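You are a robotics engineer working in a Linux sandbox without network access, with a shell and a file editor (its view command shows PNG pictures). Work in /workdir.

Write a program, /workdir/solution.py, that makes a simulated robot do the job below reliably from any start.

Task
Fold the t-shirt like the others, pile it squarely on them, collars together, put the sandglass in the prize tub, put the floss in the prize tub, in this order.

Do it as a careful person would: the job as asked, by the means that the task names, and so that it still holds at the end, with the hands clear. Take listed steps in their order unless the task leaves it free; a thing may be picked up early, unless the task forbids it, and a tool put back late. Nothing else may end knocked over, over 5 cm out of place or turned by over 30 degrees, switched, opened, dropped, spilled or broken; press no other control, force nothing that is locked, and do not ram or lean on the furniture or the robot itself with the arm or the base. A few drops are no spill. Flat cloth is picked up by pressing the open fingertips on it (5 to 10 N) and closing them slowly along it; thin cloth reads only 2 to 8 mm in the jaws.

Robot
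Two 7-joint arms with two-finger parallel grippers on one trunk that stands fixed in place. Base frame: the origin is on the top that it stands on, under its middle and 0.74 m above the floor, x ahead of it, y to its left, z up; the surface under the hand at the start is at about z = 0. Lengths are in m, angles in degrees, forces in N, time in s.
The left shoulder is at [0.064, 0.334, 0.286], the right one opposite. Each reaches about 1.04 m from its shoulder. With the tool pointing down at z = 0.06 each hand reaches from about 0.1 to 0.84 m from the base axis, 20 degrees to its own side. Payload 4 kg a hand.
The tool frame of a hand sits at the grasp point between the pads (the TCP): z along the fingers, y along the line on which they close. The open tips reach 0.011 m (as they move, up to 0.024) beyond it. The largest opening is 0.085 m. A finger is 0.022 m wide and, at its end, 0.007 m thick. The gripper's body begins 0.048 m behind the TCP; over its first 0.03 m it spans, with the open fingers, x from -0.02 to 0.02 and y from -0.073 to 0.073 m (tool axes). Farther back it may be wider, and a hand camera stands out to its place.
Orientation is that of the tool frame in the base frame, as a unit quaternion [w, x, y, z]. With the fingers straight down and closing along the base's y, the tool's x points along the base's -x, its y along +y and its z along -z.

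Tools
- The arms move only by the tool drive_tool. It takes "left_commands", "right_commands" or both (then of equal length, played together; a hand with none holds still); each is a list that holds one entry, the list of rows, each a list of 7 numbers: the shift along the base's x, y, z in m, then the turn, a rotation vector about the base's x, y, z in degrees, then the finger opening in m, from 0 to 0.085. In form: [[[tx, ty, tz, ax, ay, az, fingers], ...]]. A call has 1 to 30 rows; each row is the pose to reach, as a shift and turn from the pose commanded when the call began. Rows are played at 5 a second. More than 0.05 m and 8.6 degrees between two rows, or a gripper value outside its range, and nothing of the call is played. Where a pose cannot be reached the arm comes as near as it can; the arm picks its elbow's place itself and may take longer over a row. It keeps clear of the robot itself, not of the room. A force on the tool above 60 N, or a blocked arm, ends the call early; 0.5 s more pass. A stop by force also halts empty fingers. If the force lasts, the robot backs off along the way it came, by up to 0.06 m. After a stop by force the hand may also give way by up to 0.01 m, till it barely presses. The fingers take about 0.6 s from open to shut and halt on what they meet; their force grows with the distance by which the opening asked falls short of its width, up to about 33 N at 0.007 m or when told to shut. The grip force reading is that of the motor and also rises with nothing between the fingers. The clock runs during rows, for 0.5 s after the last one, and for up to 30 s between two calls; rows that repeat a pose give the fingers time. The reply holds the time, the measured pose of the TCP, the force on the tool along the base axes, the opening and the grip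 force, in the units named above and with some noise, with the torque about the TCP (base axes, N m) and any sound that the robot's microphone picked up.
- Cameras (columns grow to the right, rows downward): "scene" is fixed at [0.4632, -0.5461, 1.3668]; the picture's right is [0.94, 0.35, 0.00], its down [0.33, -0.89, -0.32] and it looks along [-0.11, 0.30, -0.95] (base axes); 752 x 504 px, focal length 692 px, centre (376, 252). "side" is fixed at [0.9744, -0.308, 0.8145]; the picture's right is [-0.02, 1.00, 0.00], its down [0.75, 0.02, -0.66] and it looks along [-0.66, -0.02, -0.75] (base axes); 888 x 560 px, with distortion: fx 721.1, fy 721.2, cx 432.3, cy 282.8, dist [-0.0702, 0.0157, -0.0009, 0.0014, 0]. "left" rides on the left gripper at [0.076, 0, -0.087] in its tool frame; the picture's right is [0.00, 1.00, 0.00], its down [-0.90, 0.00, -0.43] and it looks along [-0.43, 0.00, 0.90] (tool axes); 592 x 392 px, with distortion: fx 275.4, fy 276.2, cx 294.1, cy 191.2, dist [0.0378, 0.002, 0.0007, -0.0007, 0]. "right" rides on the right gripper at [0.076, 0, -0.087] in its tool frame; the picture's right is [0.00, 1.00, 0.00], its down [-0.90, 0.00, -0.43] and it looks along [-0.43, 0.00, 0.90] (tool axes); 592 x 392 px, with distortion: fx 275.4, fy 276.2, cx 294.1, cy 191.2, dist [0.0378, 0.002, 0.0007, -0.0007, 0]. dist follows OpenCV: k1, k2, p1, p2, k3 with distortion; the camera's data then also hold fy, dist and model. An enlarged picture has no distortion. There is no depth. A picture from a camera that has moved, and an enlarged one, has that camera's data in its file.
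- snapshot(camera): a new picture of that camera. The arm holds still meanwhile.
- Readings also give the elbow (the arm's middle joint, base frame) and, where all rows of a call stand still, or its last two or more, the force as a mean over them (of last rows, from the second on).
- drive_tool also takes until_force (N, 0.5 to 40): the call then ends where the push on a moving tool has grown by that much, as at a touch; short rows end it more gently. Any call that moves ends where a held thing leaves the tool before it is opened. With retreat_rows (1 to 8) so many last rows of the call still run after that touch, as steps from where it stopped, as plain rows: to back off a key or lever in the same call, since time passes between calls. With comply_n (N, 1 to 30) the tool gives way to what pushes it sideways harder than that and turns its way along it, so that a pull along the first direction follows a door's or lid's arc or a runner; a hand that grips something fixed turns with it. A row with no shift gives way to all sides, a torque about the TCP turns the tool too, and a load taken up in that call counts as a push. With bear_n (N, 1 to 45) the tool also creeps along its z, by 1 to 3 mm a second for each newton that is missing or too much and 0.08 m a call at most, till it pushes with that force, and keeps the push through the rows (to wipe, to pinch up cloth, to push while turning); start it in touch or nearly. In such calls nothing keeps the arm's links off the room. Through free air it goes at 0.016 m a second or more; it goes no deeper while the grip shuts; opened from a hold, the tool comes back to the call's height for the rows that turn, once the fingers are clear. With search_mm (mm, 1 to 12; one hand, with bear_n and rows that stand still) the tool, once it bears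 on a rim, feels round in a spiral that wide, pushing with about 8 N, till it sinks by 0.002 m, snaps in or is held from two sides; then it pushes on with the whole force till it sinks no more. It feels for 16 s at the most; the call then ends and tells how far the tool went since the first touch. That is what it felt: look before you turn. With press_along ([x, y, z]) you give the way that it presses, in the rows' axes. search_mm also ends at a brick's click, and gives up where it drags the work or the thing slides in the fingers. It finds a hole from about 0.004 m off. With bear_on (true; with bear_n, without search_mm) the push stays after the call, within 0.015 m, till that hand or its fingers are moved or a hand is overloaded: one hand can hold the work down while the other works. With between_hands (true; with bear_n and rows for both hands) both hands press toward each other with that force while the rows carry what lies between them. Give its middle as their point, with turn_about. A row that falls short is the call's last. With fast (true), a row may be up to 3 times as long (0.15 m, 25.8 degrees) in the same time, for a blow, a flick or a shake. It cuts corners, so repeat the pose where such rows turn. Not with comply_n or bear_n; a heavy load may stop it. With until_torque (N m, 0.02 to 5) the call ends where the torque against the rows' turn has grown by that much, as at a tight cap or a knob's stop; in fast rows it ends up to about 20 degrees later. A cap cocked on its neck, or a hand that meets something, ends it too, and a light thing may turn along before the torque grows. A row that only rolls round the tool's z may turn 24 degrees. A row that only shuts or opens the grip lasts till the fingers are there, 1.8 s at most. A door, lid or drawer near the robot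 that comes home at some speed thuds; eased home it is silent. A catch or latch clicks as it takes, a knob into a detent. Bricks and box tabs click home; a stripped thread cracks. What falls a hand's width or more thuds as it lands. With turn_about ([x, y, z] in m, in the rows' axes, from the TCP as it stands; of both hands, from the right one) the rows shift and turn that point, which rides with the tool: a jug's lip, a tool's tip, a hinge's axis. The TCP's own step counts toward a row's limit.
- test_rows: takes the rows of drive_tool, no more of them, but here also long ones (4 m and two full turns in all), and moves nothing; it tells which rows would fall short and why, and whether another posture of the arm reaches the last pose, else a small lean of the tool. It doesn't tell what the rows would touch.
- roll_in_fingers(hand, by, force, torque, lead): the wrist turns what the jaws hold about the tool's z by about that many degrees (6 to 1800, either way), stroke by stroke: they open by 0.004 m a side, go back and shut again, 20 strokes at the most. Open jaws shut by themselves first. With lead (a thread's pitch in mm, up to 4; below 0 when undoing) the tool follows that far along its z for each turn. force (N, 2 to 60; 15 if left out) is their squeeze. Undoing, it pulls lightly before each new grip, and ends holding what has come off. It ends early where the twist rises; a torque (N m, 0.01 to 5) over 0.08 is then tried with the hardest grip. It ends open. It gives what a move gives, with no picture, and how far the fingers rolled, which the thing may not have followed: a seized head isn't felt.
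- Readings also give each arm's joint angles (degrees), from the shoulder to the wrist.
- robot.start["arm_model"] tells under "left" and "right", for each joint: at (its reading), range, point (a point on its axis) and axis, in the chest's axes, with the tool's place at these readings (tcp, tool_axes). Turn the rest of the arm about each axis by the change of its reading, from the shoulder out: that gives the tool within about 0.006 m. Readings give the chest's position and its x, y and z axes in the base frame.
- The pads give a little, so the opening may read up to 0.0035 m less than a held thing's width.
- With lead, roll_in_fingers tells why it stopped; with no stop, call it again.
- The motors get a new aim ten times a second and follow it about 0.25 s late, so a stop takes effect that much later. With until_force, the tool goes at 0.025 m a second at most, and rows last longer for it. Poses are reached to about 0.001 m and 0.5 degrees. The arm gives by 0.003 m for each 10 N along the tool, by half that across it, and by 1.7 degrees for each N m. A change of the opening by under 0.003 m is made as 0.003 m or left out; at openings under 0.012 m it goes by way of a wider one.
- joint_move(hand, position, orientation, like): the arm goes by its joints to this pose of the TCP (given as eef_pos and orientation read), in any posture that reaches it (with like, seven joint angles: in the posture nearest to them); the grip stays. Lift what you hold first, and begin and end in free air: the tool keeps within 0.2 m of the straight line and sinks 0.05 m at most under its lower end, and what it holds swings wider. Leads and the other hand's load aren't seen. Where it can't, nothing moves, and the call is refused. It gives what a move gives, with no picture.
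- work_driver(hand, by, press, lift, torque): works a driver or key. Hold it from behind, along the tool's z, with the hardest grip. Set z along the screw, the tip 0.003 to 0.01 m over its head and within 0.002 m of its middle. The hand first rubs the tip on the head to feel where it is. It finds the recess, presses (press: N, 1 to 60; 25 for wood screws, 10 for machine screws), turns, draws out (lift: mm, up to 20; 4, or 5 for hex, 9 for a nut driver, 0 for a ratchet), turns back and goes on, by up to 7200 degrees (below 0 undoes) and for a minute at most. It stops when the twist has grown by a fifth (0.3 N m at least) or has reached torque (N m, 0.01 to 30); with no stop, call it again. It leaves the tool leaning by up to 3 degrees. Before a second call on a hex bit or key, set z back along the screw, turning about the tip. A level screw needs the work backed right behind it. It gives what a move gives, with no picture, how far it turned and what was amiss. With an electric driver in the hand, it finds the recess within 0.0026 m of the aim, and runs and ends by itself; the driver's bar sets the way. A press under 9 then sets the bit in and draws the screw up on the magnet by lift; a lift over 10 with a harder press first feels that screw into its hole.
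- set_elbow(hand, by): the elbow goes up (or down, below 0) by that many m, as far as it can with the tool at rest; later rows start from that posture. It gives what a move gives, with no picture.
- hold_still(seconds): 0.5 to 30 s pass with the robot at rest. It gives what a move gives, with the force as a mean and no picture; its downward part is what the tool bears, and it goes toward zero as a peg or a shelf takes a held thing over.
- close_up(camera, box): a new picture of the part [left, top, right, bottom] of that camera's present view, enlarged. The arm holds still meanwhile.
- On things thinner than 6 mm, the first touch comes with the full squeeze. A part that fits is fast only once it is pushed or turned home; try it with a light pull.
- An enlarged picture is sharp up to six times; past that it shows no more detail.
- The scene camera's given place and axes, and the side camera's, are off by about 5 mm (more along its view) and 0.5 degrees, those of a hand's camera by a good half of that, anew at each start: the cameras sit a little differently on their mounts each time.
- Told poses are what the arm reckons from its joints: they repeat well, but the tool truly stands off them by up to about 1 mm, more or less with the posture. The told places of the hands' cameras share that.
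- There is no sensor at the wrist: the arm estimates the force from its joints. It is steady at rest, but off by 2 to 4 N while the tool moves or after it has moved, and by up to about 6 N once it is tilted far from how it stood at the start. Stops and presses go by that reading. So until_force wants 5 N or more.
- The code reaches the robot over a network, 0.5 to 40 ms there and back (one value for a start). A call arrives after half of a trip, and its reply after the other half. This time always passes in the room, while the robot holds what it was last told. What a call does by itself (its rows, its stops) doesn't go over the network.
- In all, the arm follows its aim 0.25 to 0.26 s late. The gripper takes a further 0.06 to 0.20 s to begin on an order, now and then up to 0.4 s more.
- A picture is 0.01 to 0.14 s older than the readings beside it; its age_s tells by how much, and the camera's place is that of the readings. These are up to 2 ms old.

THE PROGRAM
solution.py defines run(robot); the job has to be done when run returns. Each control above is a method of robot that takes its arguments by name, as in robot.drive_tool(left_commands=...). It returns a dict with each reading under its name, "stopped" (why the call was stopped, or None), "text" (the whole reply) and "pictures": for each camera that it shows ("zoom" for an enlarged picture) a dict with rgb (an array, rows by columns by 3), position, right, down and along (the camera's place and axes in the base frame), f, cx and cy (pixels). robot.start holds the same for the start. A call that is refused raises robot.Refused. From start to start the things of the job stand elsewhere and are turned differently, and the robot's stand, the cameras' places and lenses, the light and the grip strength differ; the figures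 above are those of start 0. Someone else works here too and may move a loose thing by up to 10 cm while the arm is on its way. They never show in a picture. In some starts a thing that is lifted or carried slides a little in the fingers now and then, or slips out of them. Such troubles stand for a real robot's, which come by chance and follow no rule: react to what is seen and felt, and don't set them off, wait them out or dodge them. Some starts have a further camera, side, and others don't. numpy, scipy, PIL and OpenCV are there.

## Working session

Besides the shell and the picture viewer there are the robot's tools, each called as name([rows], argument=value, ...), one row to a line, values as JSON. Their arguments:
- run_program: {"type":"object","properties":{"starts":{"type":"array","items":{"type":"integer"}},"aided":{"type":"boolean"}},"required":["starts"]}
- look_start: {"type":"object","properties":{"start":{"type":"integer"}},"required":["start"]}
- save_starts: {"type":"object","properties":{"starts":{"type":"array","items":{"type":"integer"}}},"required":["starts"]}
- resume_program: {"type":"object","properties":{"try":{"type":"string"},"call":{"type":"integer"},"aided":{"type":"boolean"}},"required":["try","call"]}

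Start 0 reads:
clock: 0.0
left_eef_pos: [0.456, -0.0582, 0.3725]
left_orientation: [0.0, 0.0, 1.0, 0.0]
left_ft_force: [0.1, -0.1, 0.0]
left_ft_torque: [0.02, 0.03, -0.01]
left_opening: 0.0851
left_finger_force: 0.1
left_joint angles: [45.7, 35.5, 3.5, 44.6, -2.0, 99.9, 136.8]
left_elbow: [0.2348, 0.1589, 0.6281]
right_eef_pos: [0.4286, -0.6179, 0.2783]
right_orientation: [0.0, 0.0, 1.0, 0.0]
right_ft_force: [0.1, 0.0, 0.0]
right_ft_torque: [0.0, 0.01, 0.01]
right_opening: 0.0851
right_finger_force: 0.1
right_joint angles: [-28.4, 23.2, 14.7, 83.0, -6.0, 74.6, -136.5]
right_elbow: [0.205, -0.414, 0.6721]
chest position: [-0.0, -0.0001, 0.2857]
chest axes: [[1.0, 0.0, 0.0], [0.0, 1.0, 0.0], [0.0, 0.0, 1.0]]
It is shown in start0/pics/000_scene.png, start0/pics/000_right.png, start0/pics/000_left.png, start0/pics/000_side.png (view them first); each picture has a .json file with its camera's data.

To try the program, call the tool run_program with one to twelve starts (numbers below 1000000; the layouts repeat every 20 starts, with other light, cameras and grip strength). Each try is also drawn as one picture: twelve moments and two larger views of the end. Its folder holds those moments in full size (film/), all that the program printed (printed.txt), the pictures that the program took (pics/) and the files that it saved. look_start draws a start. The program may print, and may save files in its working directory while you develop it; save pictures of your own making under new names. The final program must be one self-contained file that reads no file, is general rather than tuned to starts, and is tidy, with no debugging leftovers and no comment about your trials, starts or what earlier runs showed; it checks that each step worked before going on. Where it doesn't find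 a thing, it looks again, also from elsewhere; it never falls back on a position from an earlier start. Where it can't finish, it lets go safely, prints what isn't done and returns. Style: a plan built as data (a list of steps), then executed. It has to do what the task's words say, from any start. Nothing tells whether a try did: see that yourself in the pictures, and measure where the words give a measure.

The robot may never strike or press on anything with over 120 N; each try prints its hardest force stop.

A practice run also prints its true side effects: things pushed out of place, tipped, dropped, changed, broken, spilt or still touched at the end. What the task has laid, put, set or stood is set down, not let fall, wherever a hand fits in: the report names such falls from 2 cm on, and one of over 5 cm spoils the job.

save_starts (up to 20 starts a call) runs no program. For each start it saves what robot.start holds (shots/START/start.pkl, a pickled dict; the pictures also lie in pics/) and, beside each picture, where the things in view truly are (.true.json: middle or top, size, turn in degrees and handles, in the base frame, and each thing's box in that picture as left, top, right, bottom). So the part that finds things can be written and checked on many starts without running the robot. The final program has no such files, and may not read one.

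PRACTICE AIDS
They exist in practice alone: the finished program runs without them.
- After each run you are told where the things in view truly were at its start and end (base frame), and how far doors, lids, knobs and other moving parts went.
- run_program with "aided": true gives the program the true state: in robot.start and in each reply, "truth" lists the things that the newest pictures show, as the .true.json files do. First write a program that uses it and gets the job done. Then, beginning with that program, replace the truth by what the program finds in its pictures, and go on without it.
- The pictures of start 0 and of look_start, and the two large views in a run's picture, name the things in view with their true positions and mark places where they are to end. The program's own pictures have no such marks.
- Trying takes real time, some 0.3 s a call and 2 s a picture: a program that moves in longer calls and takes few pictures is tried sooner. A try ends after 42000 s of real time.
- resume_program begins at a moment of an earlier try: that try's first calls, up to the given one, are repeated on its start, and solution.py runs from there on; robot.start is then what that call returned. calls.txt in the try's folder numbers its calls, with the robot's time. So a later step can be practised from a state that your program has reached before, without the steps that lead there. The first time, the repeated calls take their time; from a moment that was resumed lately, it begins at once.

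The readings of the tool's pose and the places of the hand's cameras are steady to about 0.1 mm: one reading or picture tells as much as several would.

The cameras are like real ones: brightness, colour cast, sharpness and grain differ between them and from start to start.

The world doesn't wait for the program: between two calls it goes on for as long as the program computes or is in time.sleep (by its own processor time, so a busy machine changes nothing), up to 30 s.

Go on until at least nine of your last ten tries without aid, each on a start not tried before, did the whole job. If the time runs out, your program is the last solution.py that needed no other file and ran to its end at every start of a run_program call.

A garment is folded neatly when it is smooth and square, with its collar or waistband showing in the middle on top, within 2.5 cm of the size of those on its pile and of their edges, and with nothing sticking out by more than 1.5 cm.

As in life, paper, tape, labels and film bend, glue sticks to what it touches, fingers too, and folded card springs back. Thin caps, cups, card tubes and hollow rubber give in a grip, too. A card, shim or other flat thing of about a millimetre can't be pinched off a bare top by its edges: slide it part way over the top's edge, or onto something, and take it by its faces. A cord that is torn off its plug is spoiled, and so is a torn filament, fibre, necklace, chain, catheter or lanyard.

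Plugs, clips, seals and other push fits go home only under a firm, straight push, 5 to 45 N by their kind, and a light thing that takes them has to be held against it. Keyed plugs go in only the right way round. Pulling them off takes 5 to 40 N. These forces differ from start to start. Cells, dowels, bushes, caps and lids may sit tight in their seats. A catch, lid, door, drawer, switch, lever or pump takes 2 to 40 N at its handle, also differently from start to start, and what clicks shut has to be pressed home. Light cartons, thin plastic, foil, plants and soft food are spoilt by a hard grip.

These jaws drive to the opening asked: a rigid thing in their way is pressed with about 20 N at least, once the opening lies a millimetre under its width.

```bash
cd /workdir; ls -laR . | head -50; cat start0/pics/*.json; nproc; free -g; python3 -c "import sys, numpy, scipy, cv2, PIL; print(sys.version, numpy.__version__, scipy.__version__, cv2.__version__, PIL.__version__)"; pip list 2>/dev/null
```

```text
.:
total 16
drwxr-xr-x  4 agent agent 4096 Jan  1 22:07 .
drwxr-xr-x 22 root  root  4096 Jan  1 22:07 ..
drwxr-xr-x  2 agent agent 4096 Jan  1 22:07 pics
drwxr-xr-x  3 agent agent 4096 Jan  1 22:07 start0

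./pics:
total 8
drwxr-xr-x 2 agent agent 4096 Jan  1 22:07 .
drwxr-xr-x 4 agent agent 4096 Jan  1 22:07 ..

./start0:
total 12
drwxr-xr-x 3 agent agent 4096 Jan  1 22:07 .
drwxr-xr-x 4 agent agent 4096 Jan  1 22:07 ..
drwxr-xr-x 2 agent agent 4096 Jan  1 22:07 pics

./start0/pics:
total 1548
drwxr-xr-x 2 agent agent   4096 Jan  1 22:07 .
drwxr-xr-x 3 agent agent   4096 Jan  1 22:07 ..
-rw-r--r-- 1 agent agent    272 Jan  1  1970 000_left.json
-rw-r--r-- 1 agent agent 300668 Jan  1  1970 000_left.png
-rw-r--r-- 1 agent agent    273 Jan  1  1970 000_right.json
-rw-r--r-- 1 agent agent 262982 Jan  1  1970 000_right.png
-rw-r--r-- 1 agent agent    197 Jan  1  1970 000_scene.json
-rw-r--r-- 1 agent agent 446890 Jan  1  1970 000_scene.png
-rw-r--r-- 1 agent agent    277 Jan  1  1970 000_side.json
-rw-r--r-- 1 agent agent 538361 Jan  1  1970 000_side.png
{"position": [0.3792, -0.059, 0.4592], "right": [-0.0021, 1.0, -0.0001], "down": [0.9022, 0.002, 0.4314], "along": [0.4314, 0.0008, -0.9022], "f": 275.4, "cx": 294.1, "cy": 191.2, "fy": 276.2, "dist": [0.0378, 0.002, 0.0007, -0.0007, 0], "model": "radial", "age_s": 0.037}{"position": [0.3538, -0.6174, 0.3625], "right": [-0.0016, 1.0, 0.0004], "down": [0.9024, 0.0013, 0.4309], "along": [0.4309, 0.0011, -0.9024], "f": 275.4, "cx": 294.1, "cy": 191.2, "fy": 276.2, "dist": [0.0378, 0.002, 0.0007, -0.0007, 0], "model": "radial", "age_s": 0.029}{"position": [0.4632, -0.5461, 1.3668], "right": [0.9368, 0.3499, 0.0], "down": [0.3313, -0.887, -0.3217], "along": [-0.1126, 0.3014, -0.9468], "f": 692.4, "cx": 376.0, "cy": 252.0, "age_s": 0.037}{"position": [0.9744, -0.308, 0.8145], "right": [-0.0234, 0.9997, 0.0], "down": [0.7517, 0.0176, -0.6593], "along": [-0.6591, -0.0154, -0.7519], "f": 721.1, "cx": 432.3, "cy": 282.8, "fy": 721.2, "dist":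 [-0.0702, 0.0157, -0.0009, 0.0014, 0], "model": "radial", "age_s": 0.029}2
               total        used        free      shared  buff/cache   available
Mem:               3           0           3           0           0           3
Swap:              0           0           0
3.13.15 (main, Aug  5 2026, 12:25:43) [GCC 15.3.0] 2.3.5 1.16.1 4.12.0 12.3.0
```

View /workdir/start0/pics/000_scene.png

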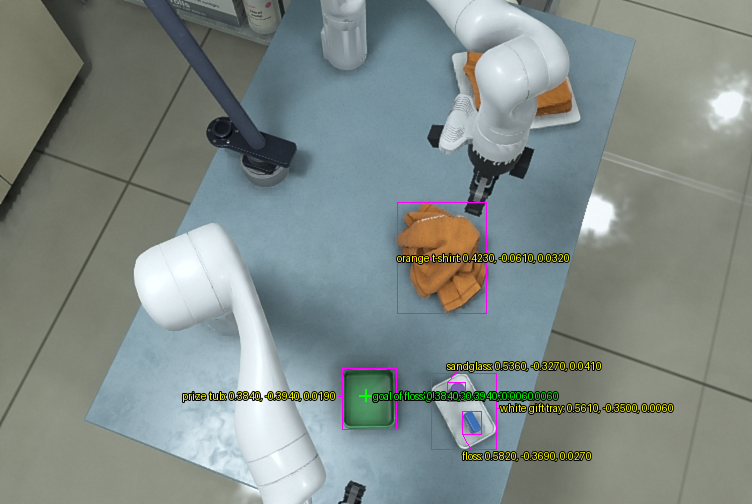

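View /workdir/start0/pics/000_side.png

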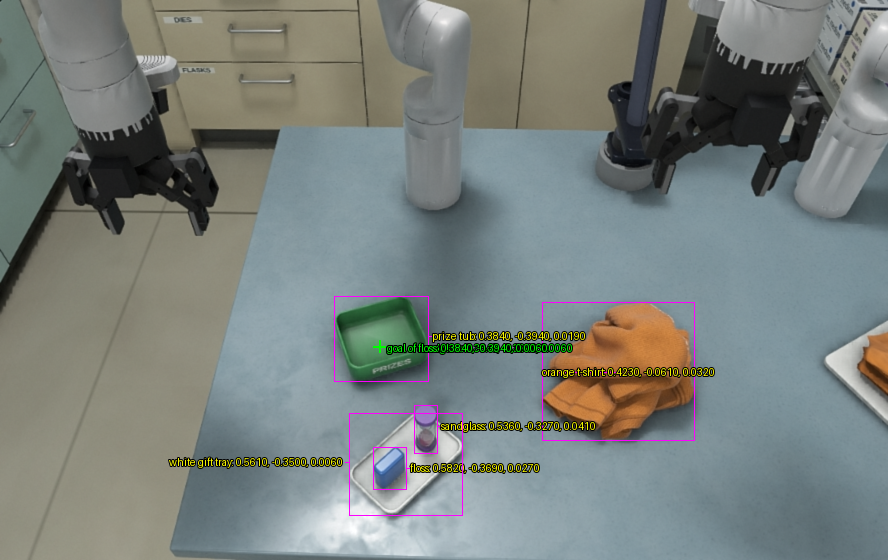

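View /workdir/start0/pics/000_left.png

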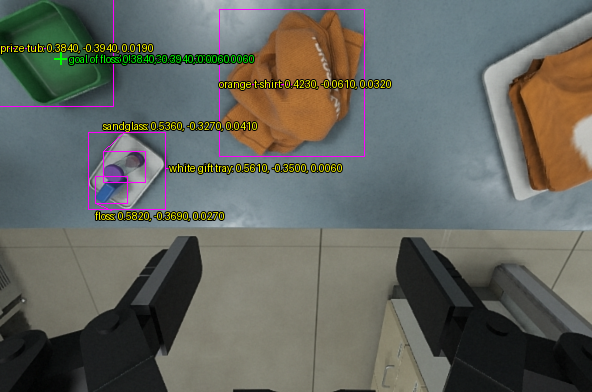

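View /workdir/start0/pics/000_right.png

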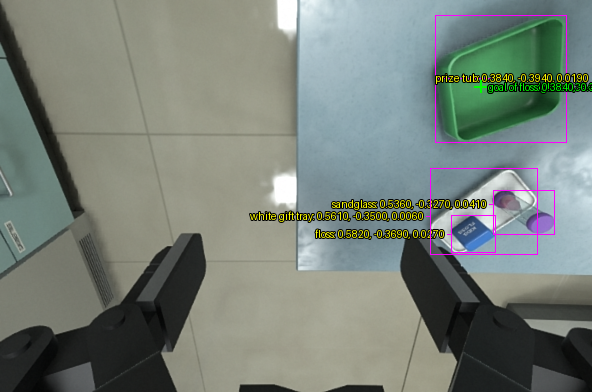

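save_starts(starts=[0,1,2,3,4,5,6,7,8,9,10,11,12,13,14,15,16,17,18,19])

```text
shots/0: start.pkl, pics/000_scene.true.json, pics/000_right.true.json, pics/000_left.true.json, pics/000_side.true.json
shots/1: start.pkl, pics/000_scene.true.json, pics/000_right.true.json, pics/000_left.true.json, pics/000_side.true.json
shots/2: start.pkl, pics/000_scene.true.json, pics/000_right.true.json, pics/000_left.true.json, pics/000_side.true.json
shots/3: start.pkl, pics/000_scene.true.json, pics/000_right.true.json, pics/000_left.true.json, pics/000_side.true.json
shots/4: start.pkl, pics/000_scene.true.json, pics/000_right.true.json, pics/000_left.true.json, pics/000_side.true.json
shots/5: start.pkl, pics/000_scene.true.json, pics/000_right.true.json, pics/000_left.true.json, pics/000_side.true.json
shots/6: start.pkl, pics/000_scene.true.json, pics/000_right.true.json, pics/000_left.true.json, pics/000_side.true.json
shots/7: start.pkl, pics/000_scene.true.json, pics/000_right.true.json, pics/000_left.true.json, pics/000_side.true.json
shots/8: start.pkl, pics/000_scene.true.json, pics/000_right.true.json, pics/000_left.true.json, pics/000_side.true.json
shots/9: start.pkl, pics/000_scene.true.json, pics/000_right.true.json, pics/000_left.true.json, pics/000_side.true.json
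shots/10: start.pkl, pics/000_scene.true.json, pics/000_right.true.json, pics/000_left.true.json, pics/000_side.true.json
shots/11: start.pkl, pics/000_scene.true.json, pics/000_right.true.json, pics/000_left.true.json, pics/000_side.true.json
shots/12: start.pkl, pics/000_scene.true.json, pics/000_right.true.json, pics/000_left.true.json, pics/000_side.true.json
shots/13: start.pkl, pics/000_scene.true.json, pics/000_right.true.json, pics/000_left.true.json, pics/000_side.true.json
shots/14: start.pkl, pics/000_scene.true.json, pics/000_right.true.json, pics/000_left.true.json, pics/000_side.true.json
shots/15: start.pkl, pics/000_scene.true.json, pics/000_right.true.json, pics/000_left.true.json, pics/000_side.true.json
shots/16: start.pkl, pics/000_scene.true.json, pics/000_right.true.json, pics/000_left.true.json, pics/000_side.true.json
shots/17: start.pkl, pics/000_scene.true.json, pics/000_right.true.json, pics/000_left.true.json, pics/000_side.true.json
shots/18: start.pkl, pics/000_scene.true.json, pics/000_right.true.json, pics/000_left.true.json, pics/000_side.true.json
shots/19: start.pkl, pics/000_scene.true.json, pics/000_right.true.json, pics/000_left.true.json, pics/000_side.true.json
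```

```bash
cd /workdir; ls shots/0 shots/0/pics; for c in scene side left right; do cat shots/0/pics/000_$c.true.json; echo; done; python3 -c "
import pickle
d=pickle.load(open('shots/0/start.pkl','rb'))
for k,v in d.items():
    if k!='pictures': print(k, v)
for k,v in d['pictures'].items(): print(k,{a:(b if a!='rgb' else b.shape) for a,b in v.items()})
"
```

```text
shots/0:
pics
start.pkl

shots/0/pics:
000_left.json
000_left.png
000_left.true.json
000_right.json
000_right.png
000_right.true.json
000_scene.json
000_scene.png
000_scene.true.json
000_side.json
000_side.png
000_side.true.json
{"time_s": 0.0, "things": [{"name": "orange t-shirt", "centre": [0.423, -0.061, 0.032], "corners": [[0.352, 0.039, 0.004], [0.322, -0.01, 0.004], [0.471, -0.178, 0.008], [0.522, -0.105, 0.002]], "top_z": 0.111, "own_corners": [[0.344, -0.065, 0.001], [0.416, -0.057, 0.001], [0.472, -0.159, 0.001], [0.368, 0.016, 0.001]], "lies_open": 0.2, "neck": [0.507, -0.083, 0.005], "box": [397, 202, 486, 313]}, {"name": "sandglass", "centre": [0.536, -0.327, 0.041], "size": [0.027, 0.027, 0.07], "yaw": -43.0, "tilt": 0, "foot_top_z": [0.006, 0.076], "box": [447, 382, 465, 401]}, {"name": "prize tub", "top": [0.384, -0.394, 0.006], "size": [0.104, 0.094], "yaw": 111.0}, {"name": "floss", "centre": [0.582, -0.369, 0.027], "size": [0.04, 0.018, 0.042], "yaw": -43.0, "tilt": 0, "foot_top_z": [0.006, 0.048], "box": [462, 411, 481, 434]}, {"name": "prize tub", "centre": [0.384, -0.394, 0.019], "size": [0.11, 0.1, 0.037], "yaw": 111.0, "tilt": 0, "foot_top_z": [0.0, 0.037], "box": [342, 368, 396, 429]}, {"name": "white gift tray", "centre": [0.561, -0.35, 0.006], "size": [0.13, 0.08, 0.011], "yaw": -43.0, "tilt": 0, "foot_top_z": [0.0, 0.011], "box": [431, 373, 496, 449]}]}
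{"time_s": 0.0, "things": [{"name": "orange t-shirt", "centre": [0.423, -0.061, 0.032], "corners": [[0.352, 0.039, 0.004], [0.322, -0.01, 0.004], [0.471, -0.178, 0.008], [0.522, -0.105, 0.002]], "top_z": 0.111, "own_corners": [[0.344, -0.065, 0.001], [0.416, -0.057, 0.001], [0.472, -0.159, 0.001], [0.368, 0.016, 0.001]], "lies_open": 0.2, "neck": [0.507, -0.083, 0.005], "box": [542, 302, 694, 440]}, {"name": "sandglass", "centre": [0.536, -0.327, 0.041], "size": [0.027, 0.027, 0.07], "yaw": -43.0, "tilt": 0, "foot_top_z": [0.006, 0.076], "box": [414, 405, 437, 453]}, {"name": "prize tub", "top": [0.384, -0.394, 0.006], "size": [0.104, 0.094], "yaw": 111.0}, {"name": "floss", "centre": [0.582, -0.369, 0.027], "size": [0.04, 0.018, 0.042], "yaw": -43.0, "tilt": 0, "foot_top_z": [0.006, 0.048], "box": [373, 447, 406, 489]}, {"name": "prize tub", "centre": [0.384, -0.394, 0.019], "size": [0.11, 0.1, 0.037], "yaw": 111.0, "tilt": 0, "foot_top_z": [0.0, 0.037], "box": [334, 296, 428, 381]}, {"name": "white gift tray", "centre": [0.561, -0.35, 0.006], "size": [0.13, 0.08, 0.011], "yaw": -43.0, "tilt": 0, "foot_top_z": [0.0, 0.011], "box": [349, 413, 462, 515]}]}
{"time_s": 0.0, "things": [{"name": "orange t-shirt", "centre": [0.423, -0.061, 0.032], "corners": [[0.352, 0.039, 0.004], [0.322, -0.01, 0.004], [0.471, -0.178, 0.008], [0.522, -0.105, 0.002]], "top_z": 0.111, "own_corners": [[0.344, -0.065, 0.001], [0.416, -0.057, 0.001], [0.472, -0.159, 0.001], [0.368, 0.016, 0.001]], "lies_open": 0.2, "neck": [0.507, -0.083, 0.005], "box": [219, 9, 364, 156]}, {"name": "sandglass", "centre": [0.536, -0.327, 0.041], "size": [0.027, 0.027, 0.07], "yaw": -43.0, "tilt": 0, "foot_top_z": [0.006, 0.076], "box": [103, 151, 145, 182]}, {"name": "prize tub", "top": [0.384, -0.394, 0.006], "size":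 [0.104, 0.094], "yaw": 111.0}, {"name": "floss", "centre": [0.582, -0.369, 0.027], "size": [0.04, 0.018, 0.042], "yaw": -43.0, "tilt": 0, "foot_top_z": [0.006, 0.048], "box": [95, 176, 127, 203]}, {"name": "prize tub", "centre": [0.384, -0.394, 0.019], "size": [0.11, 0.1, 0.037], "yaw": 111.0, "tilt": 0, "foot_top_z": [0.0, 0.037], "box": [-19, -4, 113, 106]}, {"name": "white gift tray", "centre": [0.561, -0.35, 0.006], "size": [0.13, 0.08, 0.011], "yaw": -43.0, "tilt": 0, "foot_top_z": [0.0, 0.011], "box": [88, 132, 165, 209]}]}
{"time_s": 0.0, "things": [{"name": "orange t-shirt", "centre": [0.423, -0.061, 0.032], "corners": [[0.352, 0.039, 0.004], [0.322, -0.01, 0.004], [0.471, -0.178, 0.008], [0.522, -0.105, 0.002]], "top_z": 0.111, "own_corners": [[0.344, -0.065, 0.001], [0.416, -0.057, 0.001], [0.472, -0.159, 0.001], [0.368, 0.016, 0.001]], "lies_open": 0.2, "neck": [0.507, -0.083, 0.005]}, {"name": "sandglass", "centre": [0.536, -0.327, 0.041], "size": [0.027, 0.027, 0.07], "yaw": -43.0, "tilt": 0, "foot_top_z": [0.006, 0.076], "box": [493, 190, 554, 234]}, {"name": "prize tub", "top": [0.384, -0.394, 0.006], "size": [0.104, 0.094], "yaw": 111.0}, {"name": "floss", "centre": [0.582, -0.369, 0.027], "size": [0.04, 0.018, 0.042], "yaw": -43.0, "tilt": 0, "foot_top_z": [0.006, 0.048], "box": [451, 215, 495, 252]}, {"name": "prize tub", "centre": [0.384, -0.394, 0.019], "size": [0.11, 0.1, 0.037], "yaw": 111.0, "tilt": 0, "foot_top_z": [0.0, 0.037], "box": [435, 15, 566, 142]}, {"name": "white gift tray", "centre": [0.561, -0.35, 0.006], "size": [0.13, 0.08, 0.011], "yaw": -43.0, "tilt": 0, "foot_top_z": [0.0, 0.011], "box": [430, 168, 537, 254]}]}
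stopped None
text clock: 0.0
left_eef_pos: [0.456, -0.0582, 0.3725]
left_orientation: [0.0, 0.0, 1.0, 0.0]
left_ft_force: [0.1, -0.1, 0.0]
left_ft_torque: [0.02, 0.03, -0.01]
left_opening: 0.0851
left_finger_force: 0.1
left_joint angles: [45.7, 35.5, 3.5, 44.6, -2.0, 99.9, 136.8]
left_elbow: [0.2348, 0.1589, 0.6281]
right_eef_pos: [0.4286, -0.6179, 0.2783]
right_orientation: [0.0, 0.0, 1.0, 0.0]
right_ft_force: [0.1, 0.0, 0.0]
right_ft_torque: [0.0, 0.01, 0.01]
right_opening: 0.0851
right_finger_force: 0.1
right_joint angles: [-28.4, 23.2, 14.7, 83.0, -6.0, 74.6, -136.5]
right_elbow: [0.205, -0.414, 0.6721]
chest position: [-0.0, -0.0001, 0.2857]
chest axes: [[1.0, 0.0, 0.0], [0.0, 1.0, 0.0], [0.0, 0.0, 1.0]]
clock 0.0
left_eef_pos [0.456, -0.0582, 0.3725]
left_orientation [0.0, 0.0, 1.0, 0.0]
left_ft_force [0.1, -0.1, 0.0]
left_ft_torque [0.02, 0.03, -0.01]
left_opening 0.0851
left_finger_force 0.1
left_joint angles [45.7, 35.5, 3.5, 44.6, -2.0, 99.9, 136.8]
left_elbow [0.2348, 0.1589, 0.6281]
right_eef_pos [0.4286, -0.6179, 0.2783]
right_orientation [0.0, 0.0, 1.0, 0.0]
right_ft_force [0.1, 0.0, 0.0]
right_ft_torque [0.0, 0.01, 0.01]
right_opening 0.0851
right_finger_force 0.1
right_joint angles [-28.4, 23.2, 14.7, 83.0, -6.0, 74.6, -136.5]
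right_elbow [0.205, -0.414, 0.6721]
chest position [-0.0, -0.0001, 0.2857]
chest axes [[1.0, 0.0, 0.0], [0.0, 1.0, 0.0], [0.0, 0.0, 1.0]]
arm_model {'left': {'at': [45.69, 35.53, 3.49, 44.63, -2.04, 99.89, 136.76], 'range': [[-175.0, 175.0], [-126.0, 126.0], [-175.0, 175.0], [2.0, 145.0], [-175.0, 175.0], [-117.0, 117.0], [-175.0, 175.0]], 'point': [[0.06, 0.33, -0.1283], [0.0638, 0.3338, 0.0], [0.1538, 0.2507, 0.1713], [0.2349, 0.1586, 0.3422], [0.3802, 0.0134, 0.3778], [0.4562, -0.0582, 0.396], [0.4561, -0.0583, 0.2285]], 'axis': [[0.0, 0.0, -1.0], [0.7155, 0.6986, 0.0], [0.4059, -0.4158, 0.8139], [0.6796, 0.7327, 0.0354], [0.7182, -0.6744, 0.1717], [0.6845, 0.729, 0.0003], [0.0001, 0.0003, -1.0]], 'slides': [False, False, False, False, False, False, False], 'tcp': [0.4561, -0.0582, 0.0865], 'tool_axes': [[-1.0, -0.0008, -0.0001], [-0.0008, 1.0, 0.0003], [0.0001, 0.0003, -1.0]]}, 'right': {'at': [-28.38, 23.22, 14.7, 82.97, -5.96, 74.62, -136.46], 'range': [[-175.0, 175.0], [-126.0, 126.0], [-175.0, 175.0], [2.0, 145.0], [-175.0, 175.0], [-117.0, 117.0], [-175.0, 175.0]], 'point': [[0.06, -0.33, -0.1283], [0.0574, -0.3347, 0.0], [0.1274, -0.3798, 0.1934], [0.2046, -0.4145, 0.3861], [0.3545, -0.5481, 0.33], [0.4287, -0.6183, 0.3018], [0.4287, -0.6181, 0.1343]], 'axis': [[0.0, 0.0, 1.0], [0.4753, 0.8798, 0.0], [-0.3469, 0.1874, -0.919], [0.6649, 0.7402, -0.1], [-0.699, 0.6638, 0.2661], [0.6886, 0.7251, 0.0001], [0.0006, -0.0007, 1.0]], 'slides': [False, False, False, False, False, False, False], 'tcp': [0.4286, -0.618, -0.0077], 'tool_axes': [[-1.0, -0.0004, 0.0006], [-0.0004, 1.0, 0.0007], [-0.0006, 0.0007, -1.0]]}}
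scene {'position': array([ 0.4632, -0.5461,  1.3668]), 'right': array([0.9368, 0.3499, 0.    ]), 'down': array([ 0.3313, -0.887 , -0.3217]), 'along': array([-0.1126,  0.3014, -0.9468]), 'f': 692.4, 'cx': 376.0, 'cy': 252.0, 'age_s': 0.037, 'rgb': (504, 752, 3)}
right {'position': array([ 0.3538, -0.6174,  0.3625]), 'right': array([-1.6e-03,  1.0e+00,  4.0e-04]), 'down': array([0.9024, 0.0013, 0.4309]), 'along': array([ 0.4309,  0.0011, -0.9024]), 'f': 275.4, 'cx': 294.1, 'cy': 191.2, 'fy': 276.2, 'dist': array([ 0.0378,  0.002 ,  0.0007, -0.0007,  0.    ]), 'model': 'radial', 'age_s': 0.029, 'rgb': (392, 592, 3)}
left {'position': array([ 0.3792, -0.059 ,  0.4592]), 'right': array([-2.1e-03,  1.0e+00, -1.0e-04]), 'down': array([0.9022, 0.002 , 0.4314]), 'along': array([ 4.314e-01,  8.000e-04, -9.022e-01]), 'f': 275.4, 'cx': 294.1, 'cy': 191.2, 'fy': 276.2, 'dist': array([ 0.0378,  0.002 ,  0.0007, -0.0007,  0.    ]), 'model': 'radial', 'age_s': 0.037, 'rgb': (392, 592, 3)}
side {'position': array([ 0.9744, -0.308 ,  0.8145]), 'right': array([-0.0234,  0.9997,  0.    ]), 'down': array([ 0.7517,  0.0176, -0.6593]), 'along': array([-0.6591, -0.0154, -0.7519]), 'f': 721.1, 'cx': 432.3, 'cy': 282.8, 'fy': 721.2, 'dist': array([-0.0702,  0.0157, -0.0009,  0.0014,  0.    ]), 'model': 'radial', 'age_s': 0.029, 'rgb': (560, 888, 3)}
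```

```bash
cd /workdir; mkdir -p v; python3 -c "
import pickle,cv2,numpy as np
for g in range(4):
    ims=[]
    for s in range(g*6,min(20,g*6+6)):
        d=pickle.load(open(f'shots/{s}/start.pkl','rb'))
        im=d['pictures']['scene']['rgb'][:,:,::-1].copy()
        print(s,im.shape,list(d['pictures']),d['pictures']['scene']['position'],d['pictures']['scene']['along'],d['pictures']['scene']['f'],d['left_eef_pos'],d['right_eef_pos'])
        im=cv2.resize(im,(752,504))
        cv2.putText(im,str(s),(10,30),0,1,(0,0,255),2)
        ims.append(im)
    while len(ims)<6: ims.append(ims[0]*0)
    cv2.imwrite(f'v/sc{g}.png',np.vstack([np.hstack(ims[i:i+2]) for i in (0,2,4)]))
"
```

```text
0 (504, 752, 3) ['scene', 'right', 'left', 'side'] [ 0.4632 -0.5461  1.3668] [-0.1126  0.3014 -0.9468] 692.4 [0.456, -0.0582, 0.3725] [0.4286, -0.6179, 0.2783]
1 (504, 752, 3) ['scene', 'right', 'left', 'side'] [ 0.1165 -0.1661  0.9291] [ 0.3699  0.0711 -0.9263] 692.4 [0.4592, 0.0266, 0.3707] [0.3886, -0.3799, 0.3469]
2 (504, 752, 3) ['scene', 'right', 'left', 'side'] [ 0.5139 -0.2438  0.9779] [-0.1658  0.0738 -0.9834] 598.3 [0.5426, -0.0297, 0.291] [0.4323, -0.4624, 0.2817]
3 (504, 752, 3) ['scene', 'right', 'left', 'side'] [ 0.6152 -0.4937  0.9818] [-0.2489  0.2948 -0.9226] 476.3 [0.4561, -0.059, 0.3738] [0.3963, -0.598, 0.2849]
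4 (504, 752, 3) ['scene', 'right', 'left', 'side'] [ 0.306  -0.212   0.9802] [ 0.079   0.0273 -0.9965] 667.2 [0.4514, -0.089, 0.3072] [0.4096, -0.4454, 0.271]
5 (504, 752, 3) ['scene', 'right', 'left', 'side'] [-0.0612  0.0253  1.2741] [ 0.3192 -0.1967 -0.9271] 692.4 [0.4532, -0.079, 0.359] [0.3887, -0.4913, 0.3155]
6 (504, 752, 3) ['scene', 'right', 'left', 'side'] [ 0.1758 -0.217   0.958 ] [ 0.2802  0.0641 -0.9578] 692.4 [0.4593, -0.0204, 0.3721] [0.3889, -0.471, 0.2972]
7 (504, 752, 3) ['scene', 'right', 'left', 'side'] [ 0.2393 -0.0889  0.9681] [ 0.1669 -0.0862 -0.9822] 523.0 [0.5436, 0.0209, 0.2926] [0.4839, -0.4578, 0.3235]
8 (504, 752, 3) ['scene', 'right', 'left', 'side'] [ 0.6877 -0.2192  0.9397] [-0.3139  0.0386 -0.9487] 656.8 [0.4594, 0.0103, 0.3725] [0.4356, -0.4126, 0.2847]
9 (504, 752, 3) ['scene', 'right', 'left', 'side'] [ 0.3731 -0.3114  1.0049] [-0.0552  0.1416 -0.9884] 526.2 [0.5438, -0.0142, 0.295] [0.3895, -0.5476, 0.3529]
10 (504, 752, 3) ['scene', 'right', 'left', 'side'] [ 0.3287 -0.0463  0.9674] [ 0.0387 -0.1532 -0.9874] 532.4 [0.5439, 0.0128, 0.3108] [0.4419, -0.4449, 0.287]
11 (504, 752, 3) ['scene', 'right', 'left', 'side'] [ 0.2617 -0.21    1.0062] [ 0.1302  0.1417 -0.9813] 692.4 [0.4597, -0.0122, 0.3746] [0.4954, -0.4738, 0.3125]
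12 (504, 752, 3) ['scene', 'right', 'left', 'side'] [ 0.3568 -0.1527  1.0157] [-0.1191 -0.0516 -0.9915] 692.4 [0.4587, -0.0376, 0.3726] [0.4987, -0.5502, 0.2714]
13 (504, 752, 3) ['scene', 'right', 'left', 'side'] [ 0.1654 -0.0659  1.0271] [ 0.1903 -0.1475 -0.9706] 482.0 [0.4593, -0.0036, 0.3745] [0.4689, -0.5987, 0.265]
14 (504, 752, 3) ['scene', 'right', 'left', 'side'] [ 0.6667 -0.313   0.9726] [-0.318   0.1329 -0.9387] 521.8 [0.4596, 0.0175, 0.3746] [0.4133, -0.457, 0.3265]
15 (504, 752, 3) ['scene', 'right', 'left', 'side'] [ 0.6292 -0.4186  0.9283] [-0.2909  0.3442 -0.8927] 558.1 [0.4586, -0.0344, 0.3722] [0.4575, -0.4779, 0.366]
16 (504, 752, 3) ['scene', 'right', 'left', 'side'] [ 0.3705 -0.1621  1.0556] [ 0.0045 -0.0671 -0.9977] 418.5 [0.5402, -0.057, 0.2831] [0.4631, -0.5929, 0.2901]
17 (504, 752, 3) ['scene', 'right', 'left', 'side'] [ 0.5226 -0.035   0.9493] [-0.1982 -0.0329 -0.9796] 686.3 [0.4458, 0.1128, 0.2956] [0.3659, -0.2793, 0.361]
18 (504, 752, 3) ['scene', 'right', 'left', 'side'] [ 0.3081 -0.1306  1.006 ] [ 0.1205  0.0565 -0.9911] 692.4 [0.5386, 0.0662, 0.3267] [0.4482, -0.4387, 0.3606]
19 (504, 752, 3) ['scene', 'right', 'left', 'side'] [ 0.6952 -0.2905  0.9603] [-0.3432  0.1218 -0.9313] 529.8 [0.4598, 0.0095, 0.3746] [0.4218, -0.4217, 0.3362]
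```

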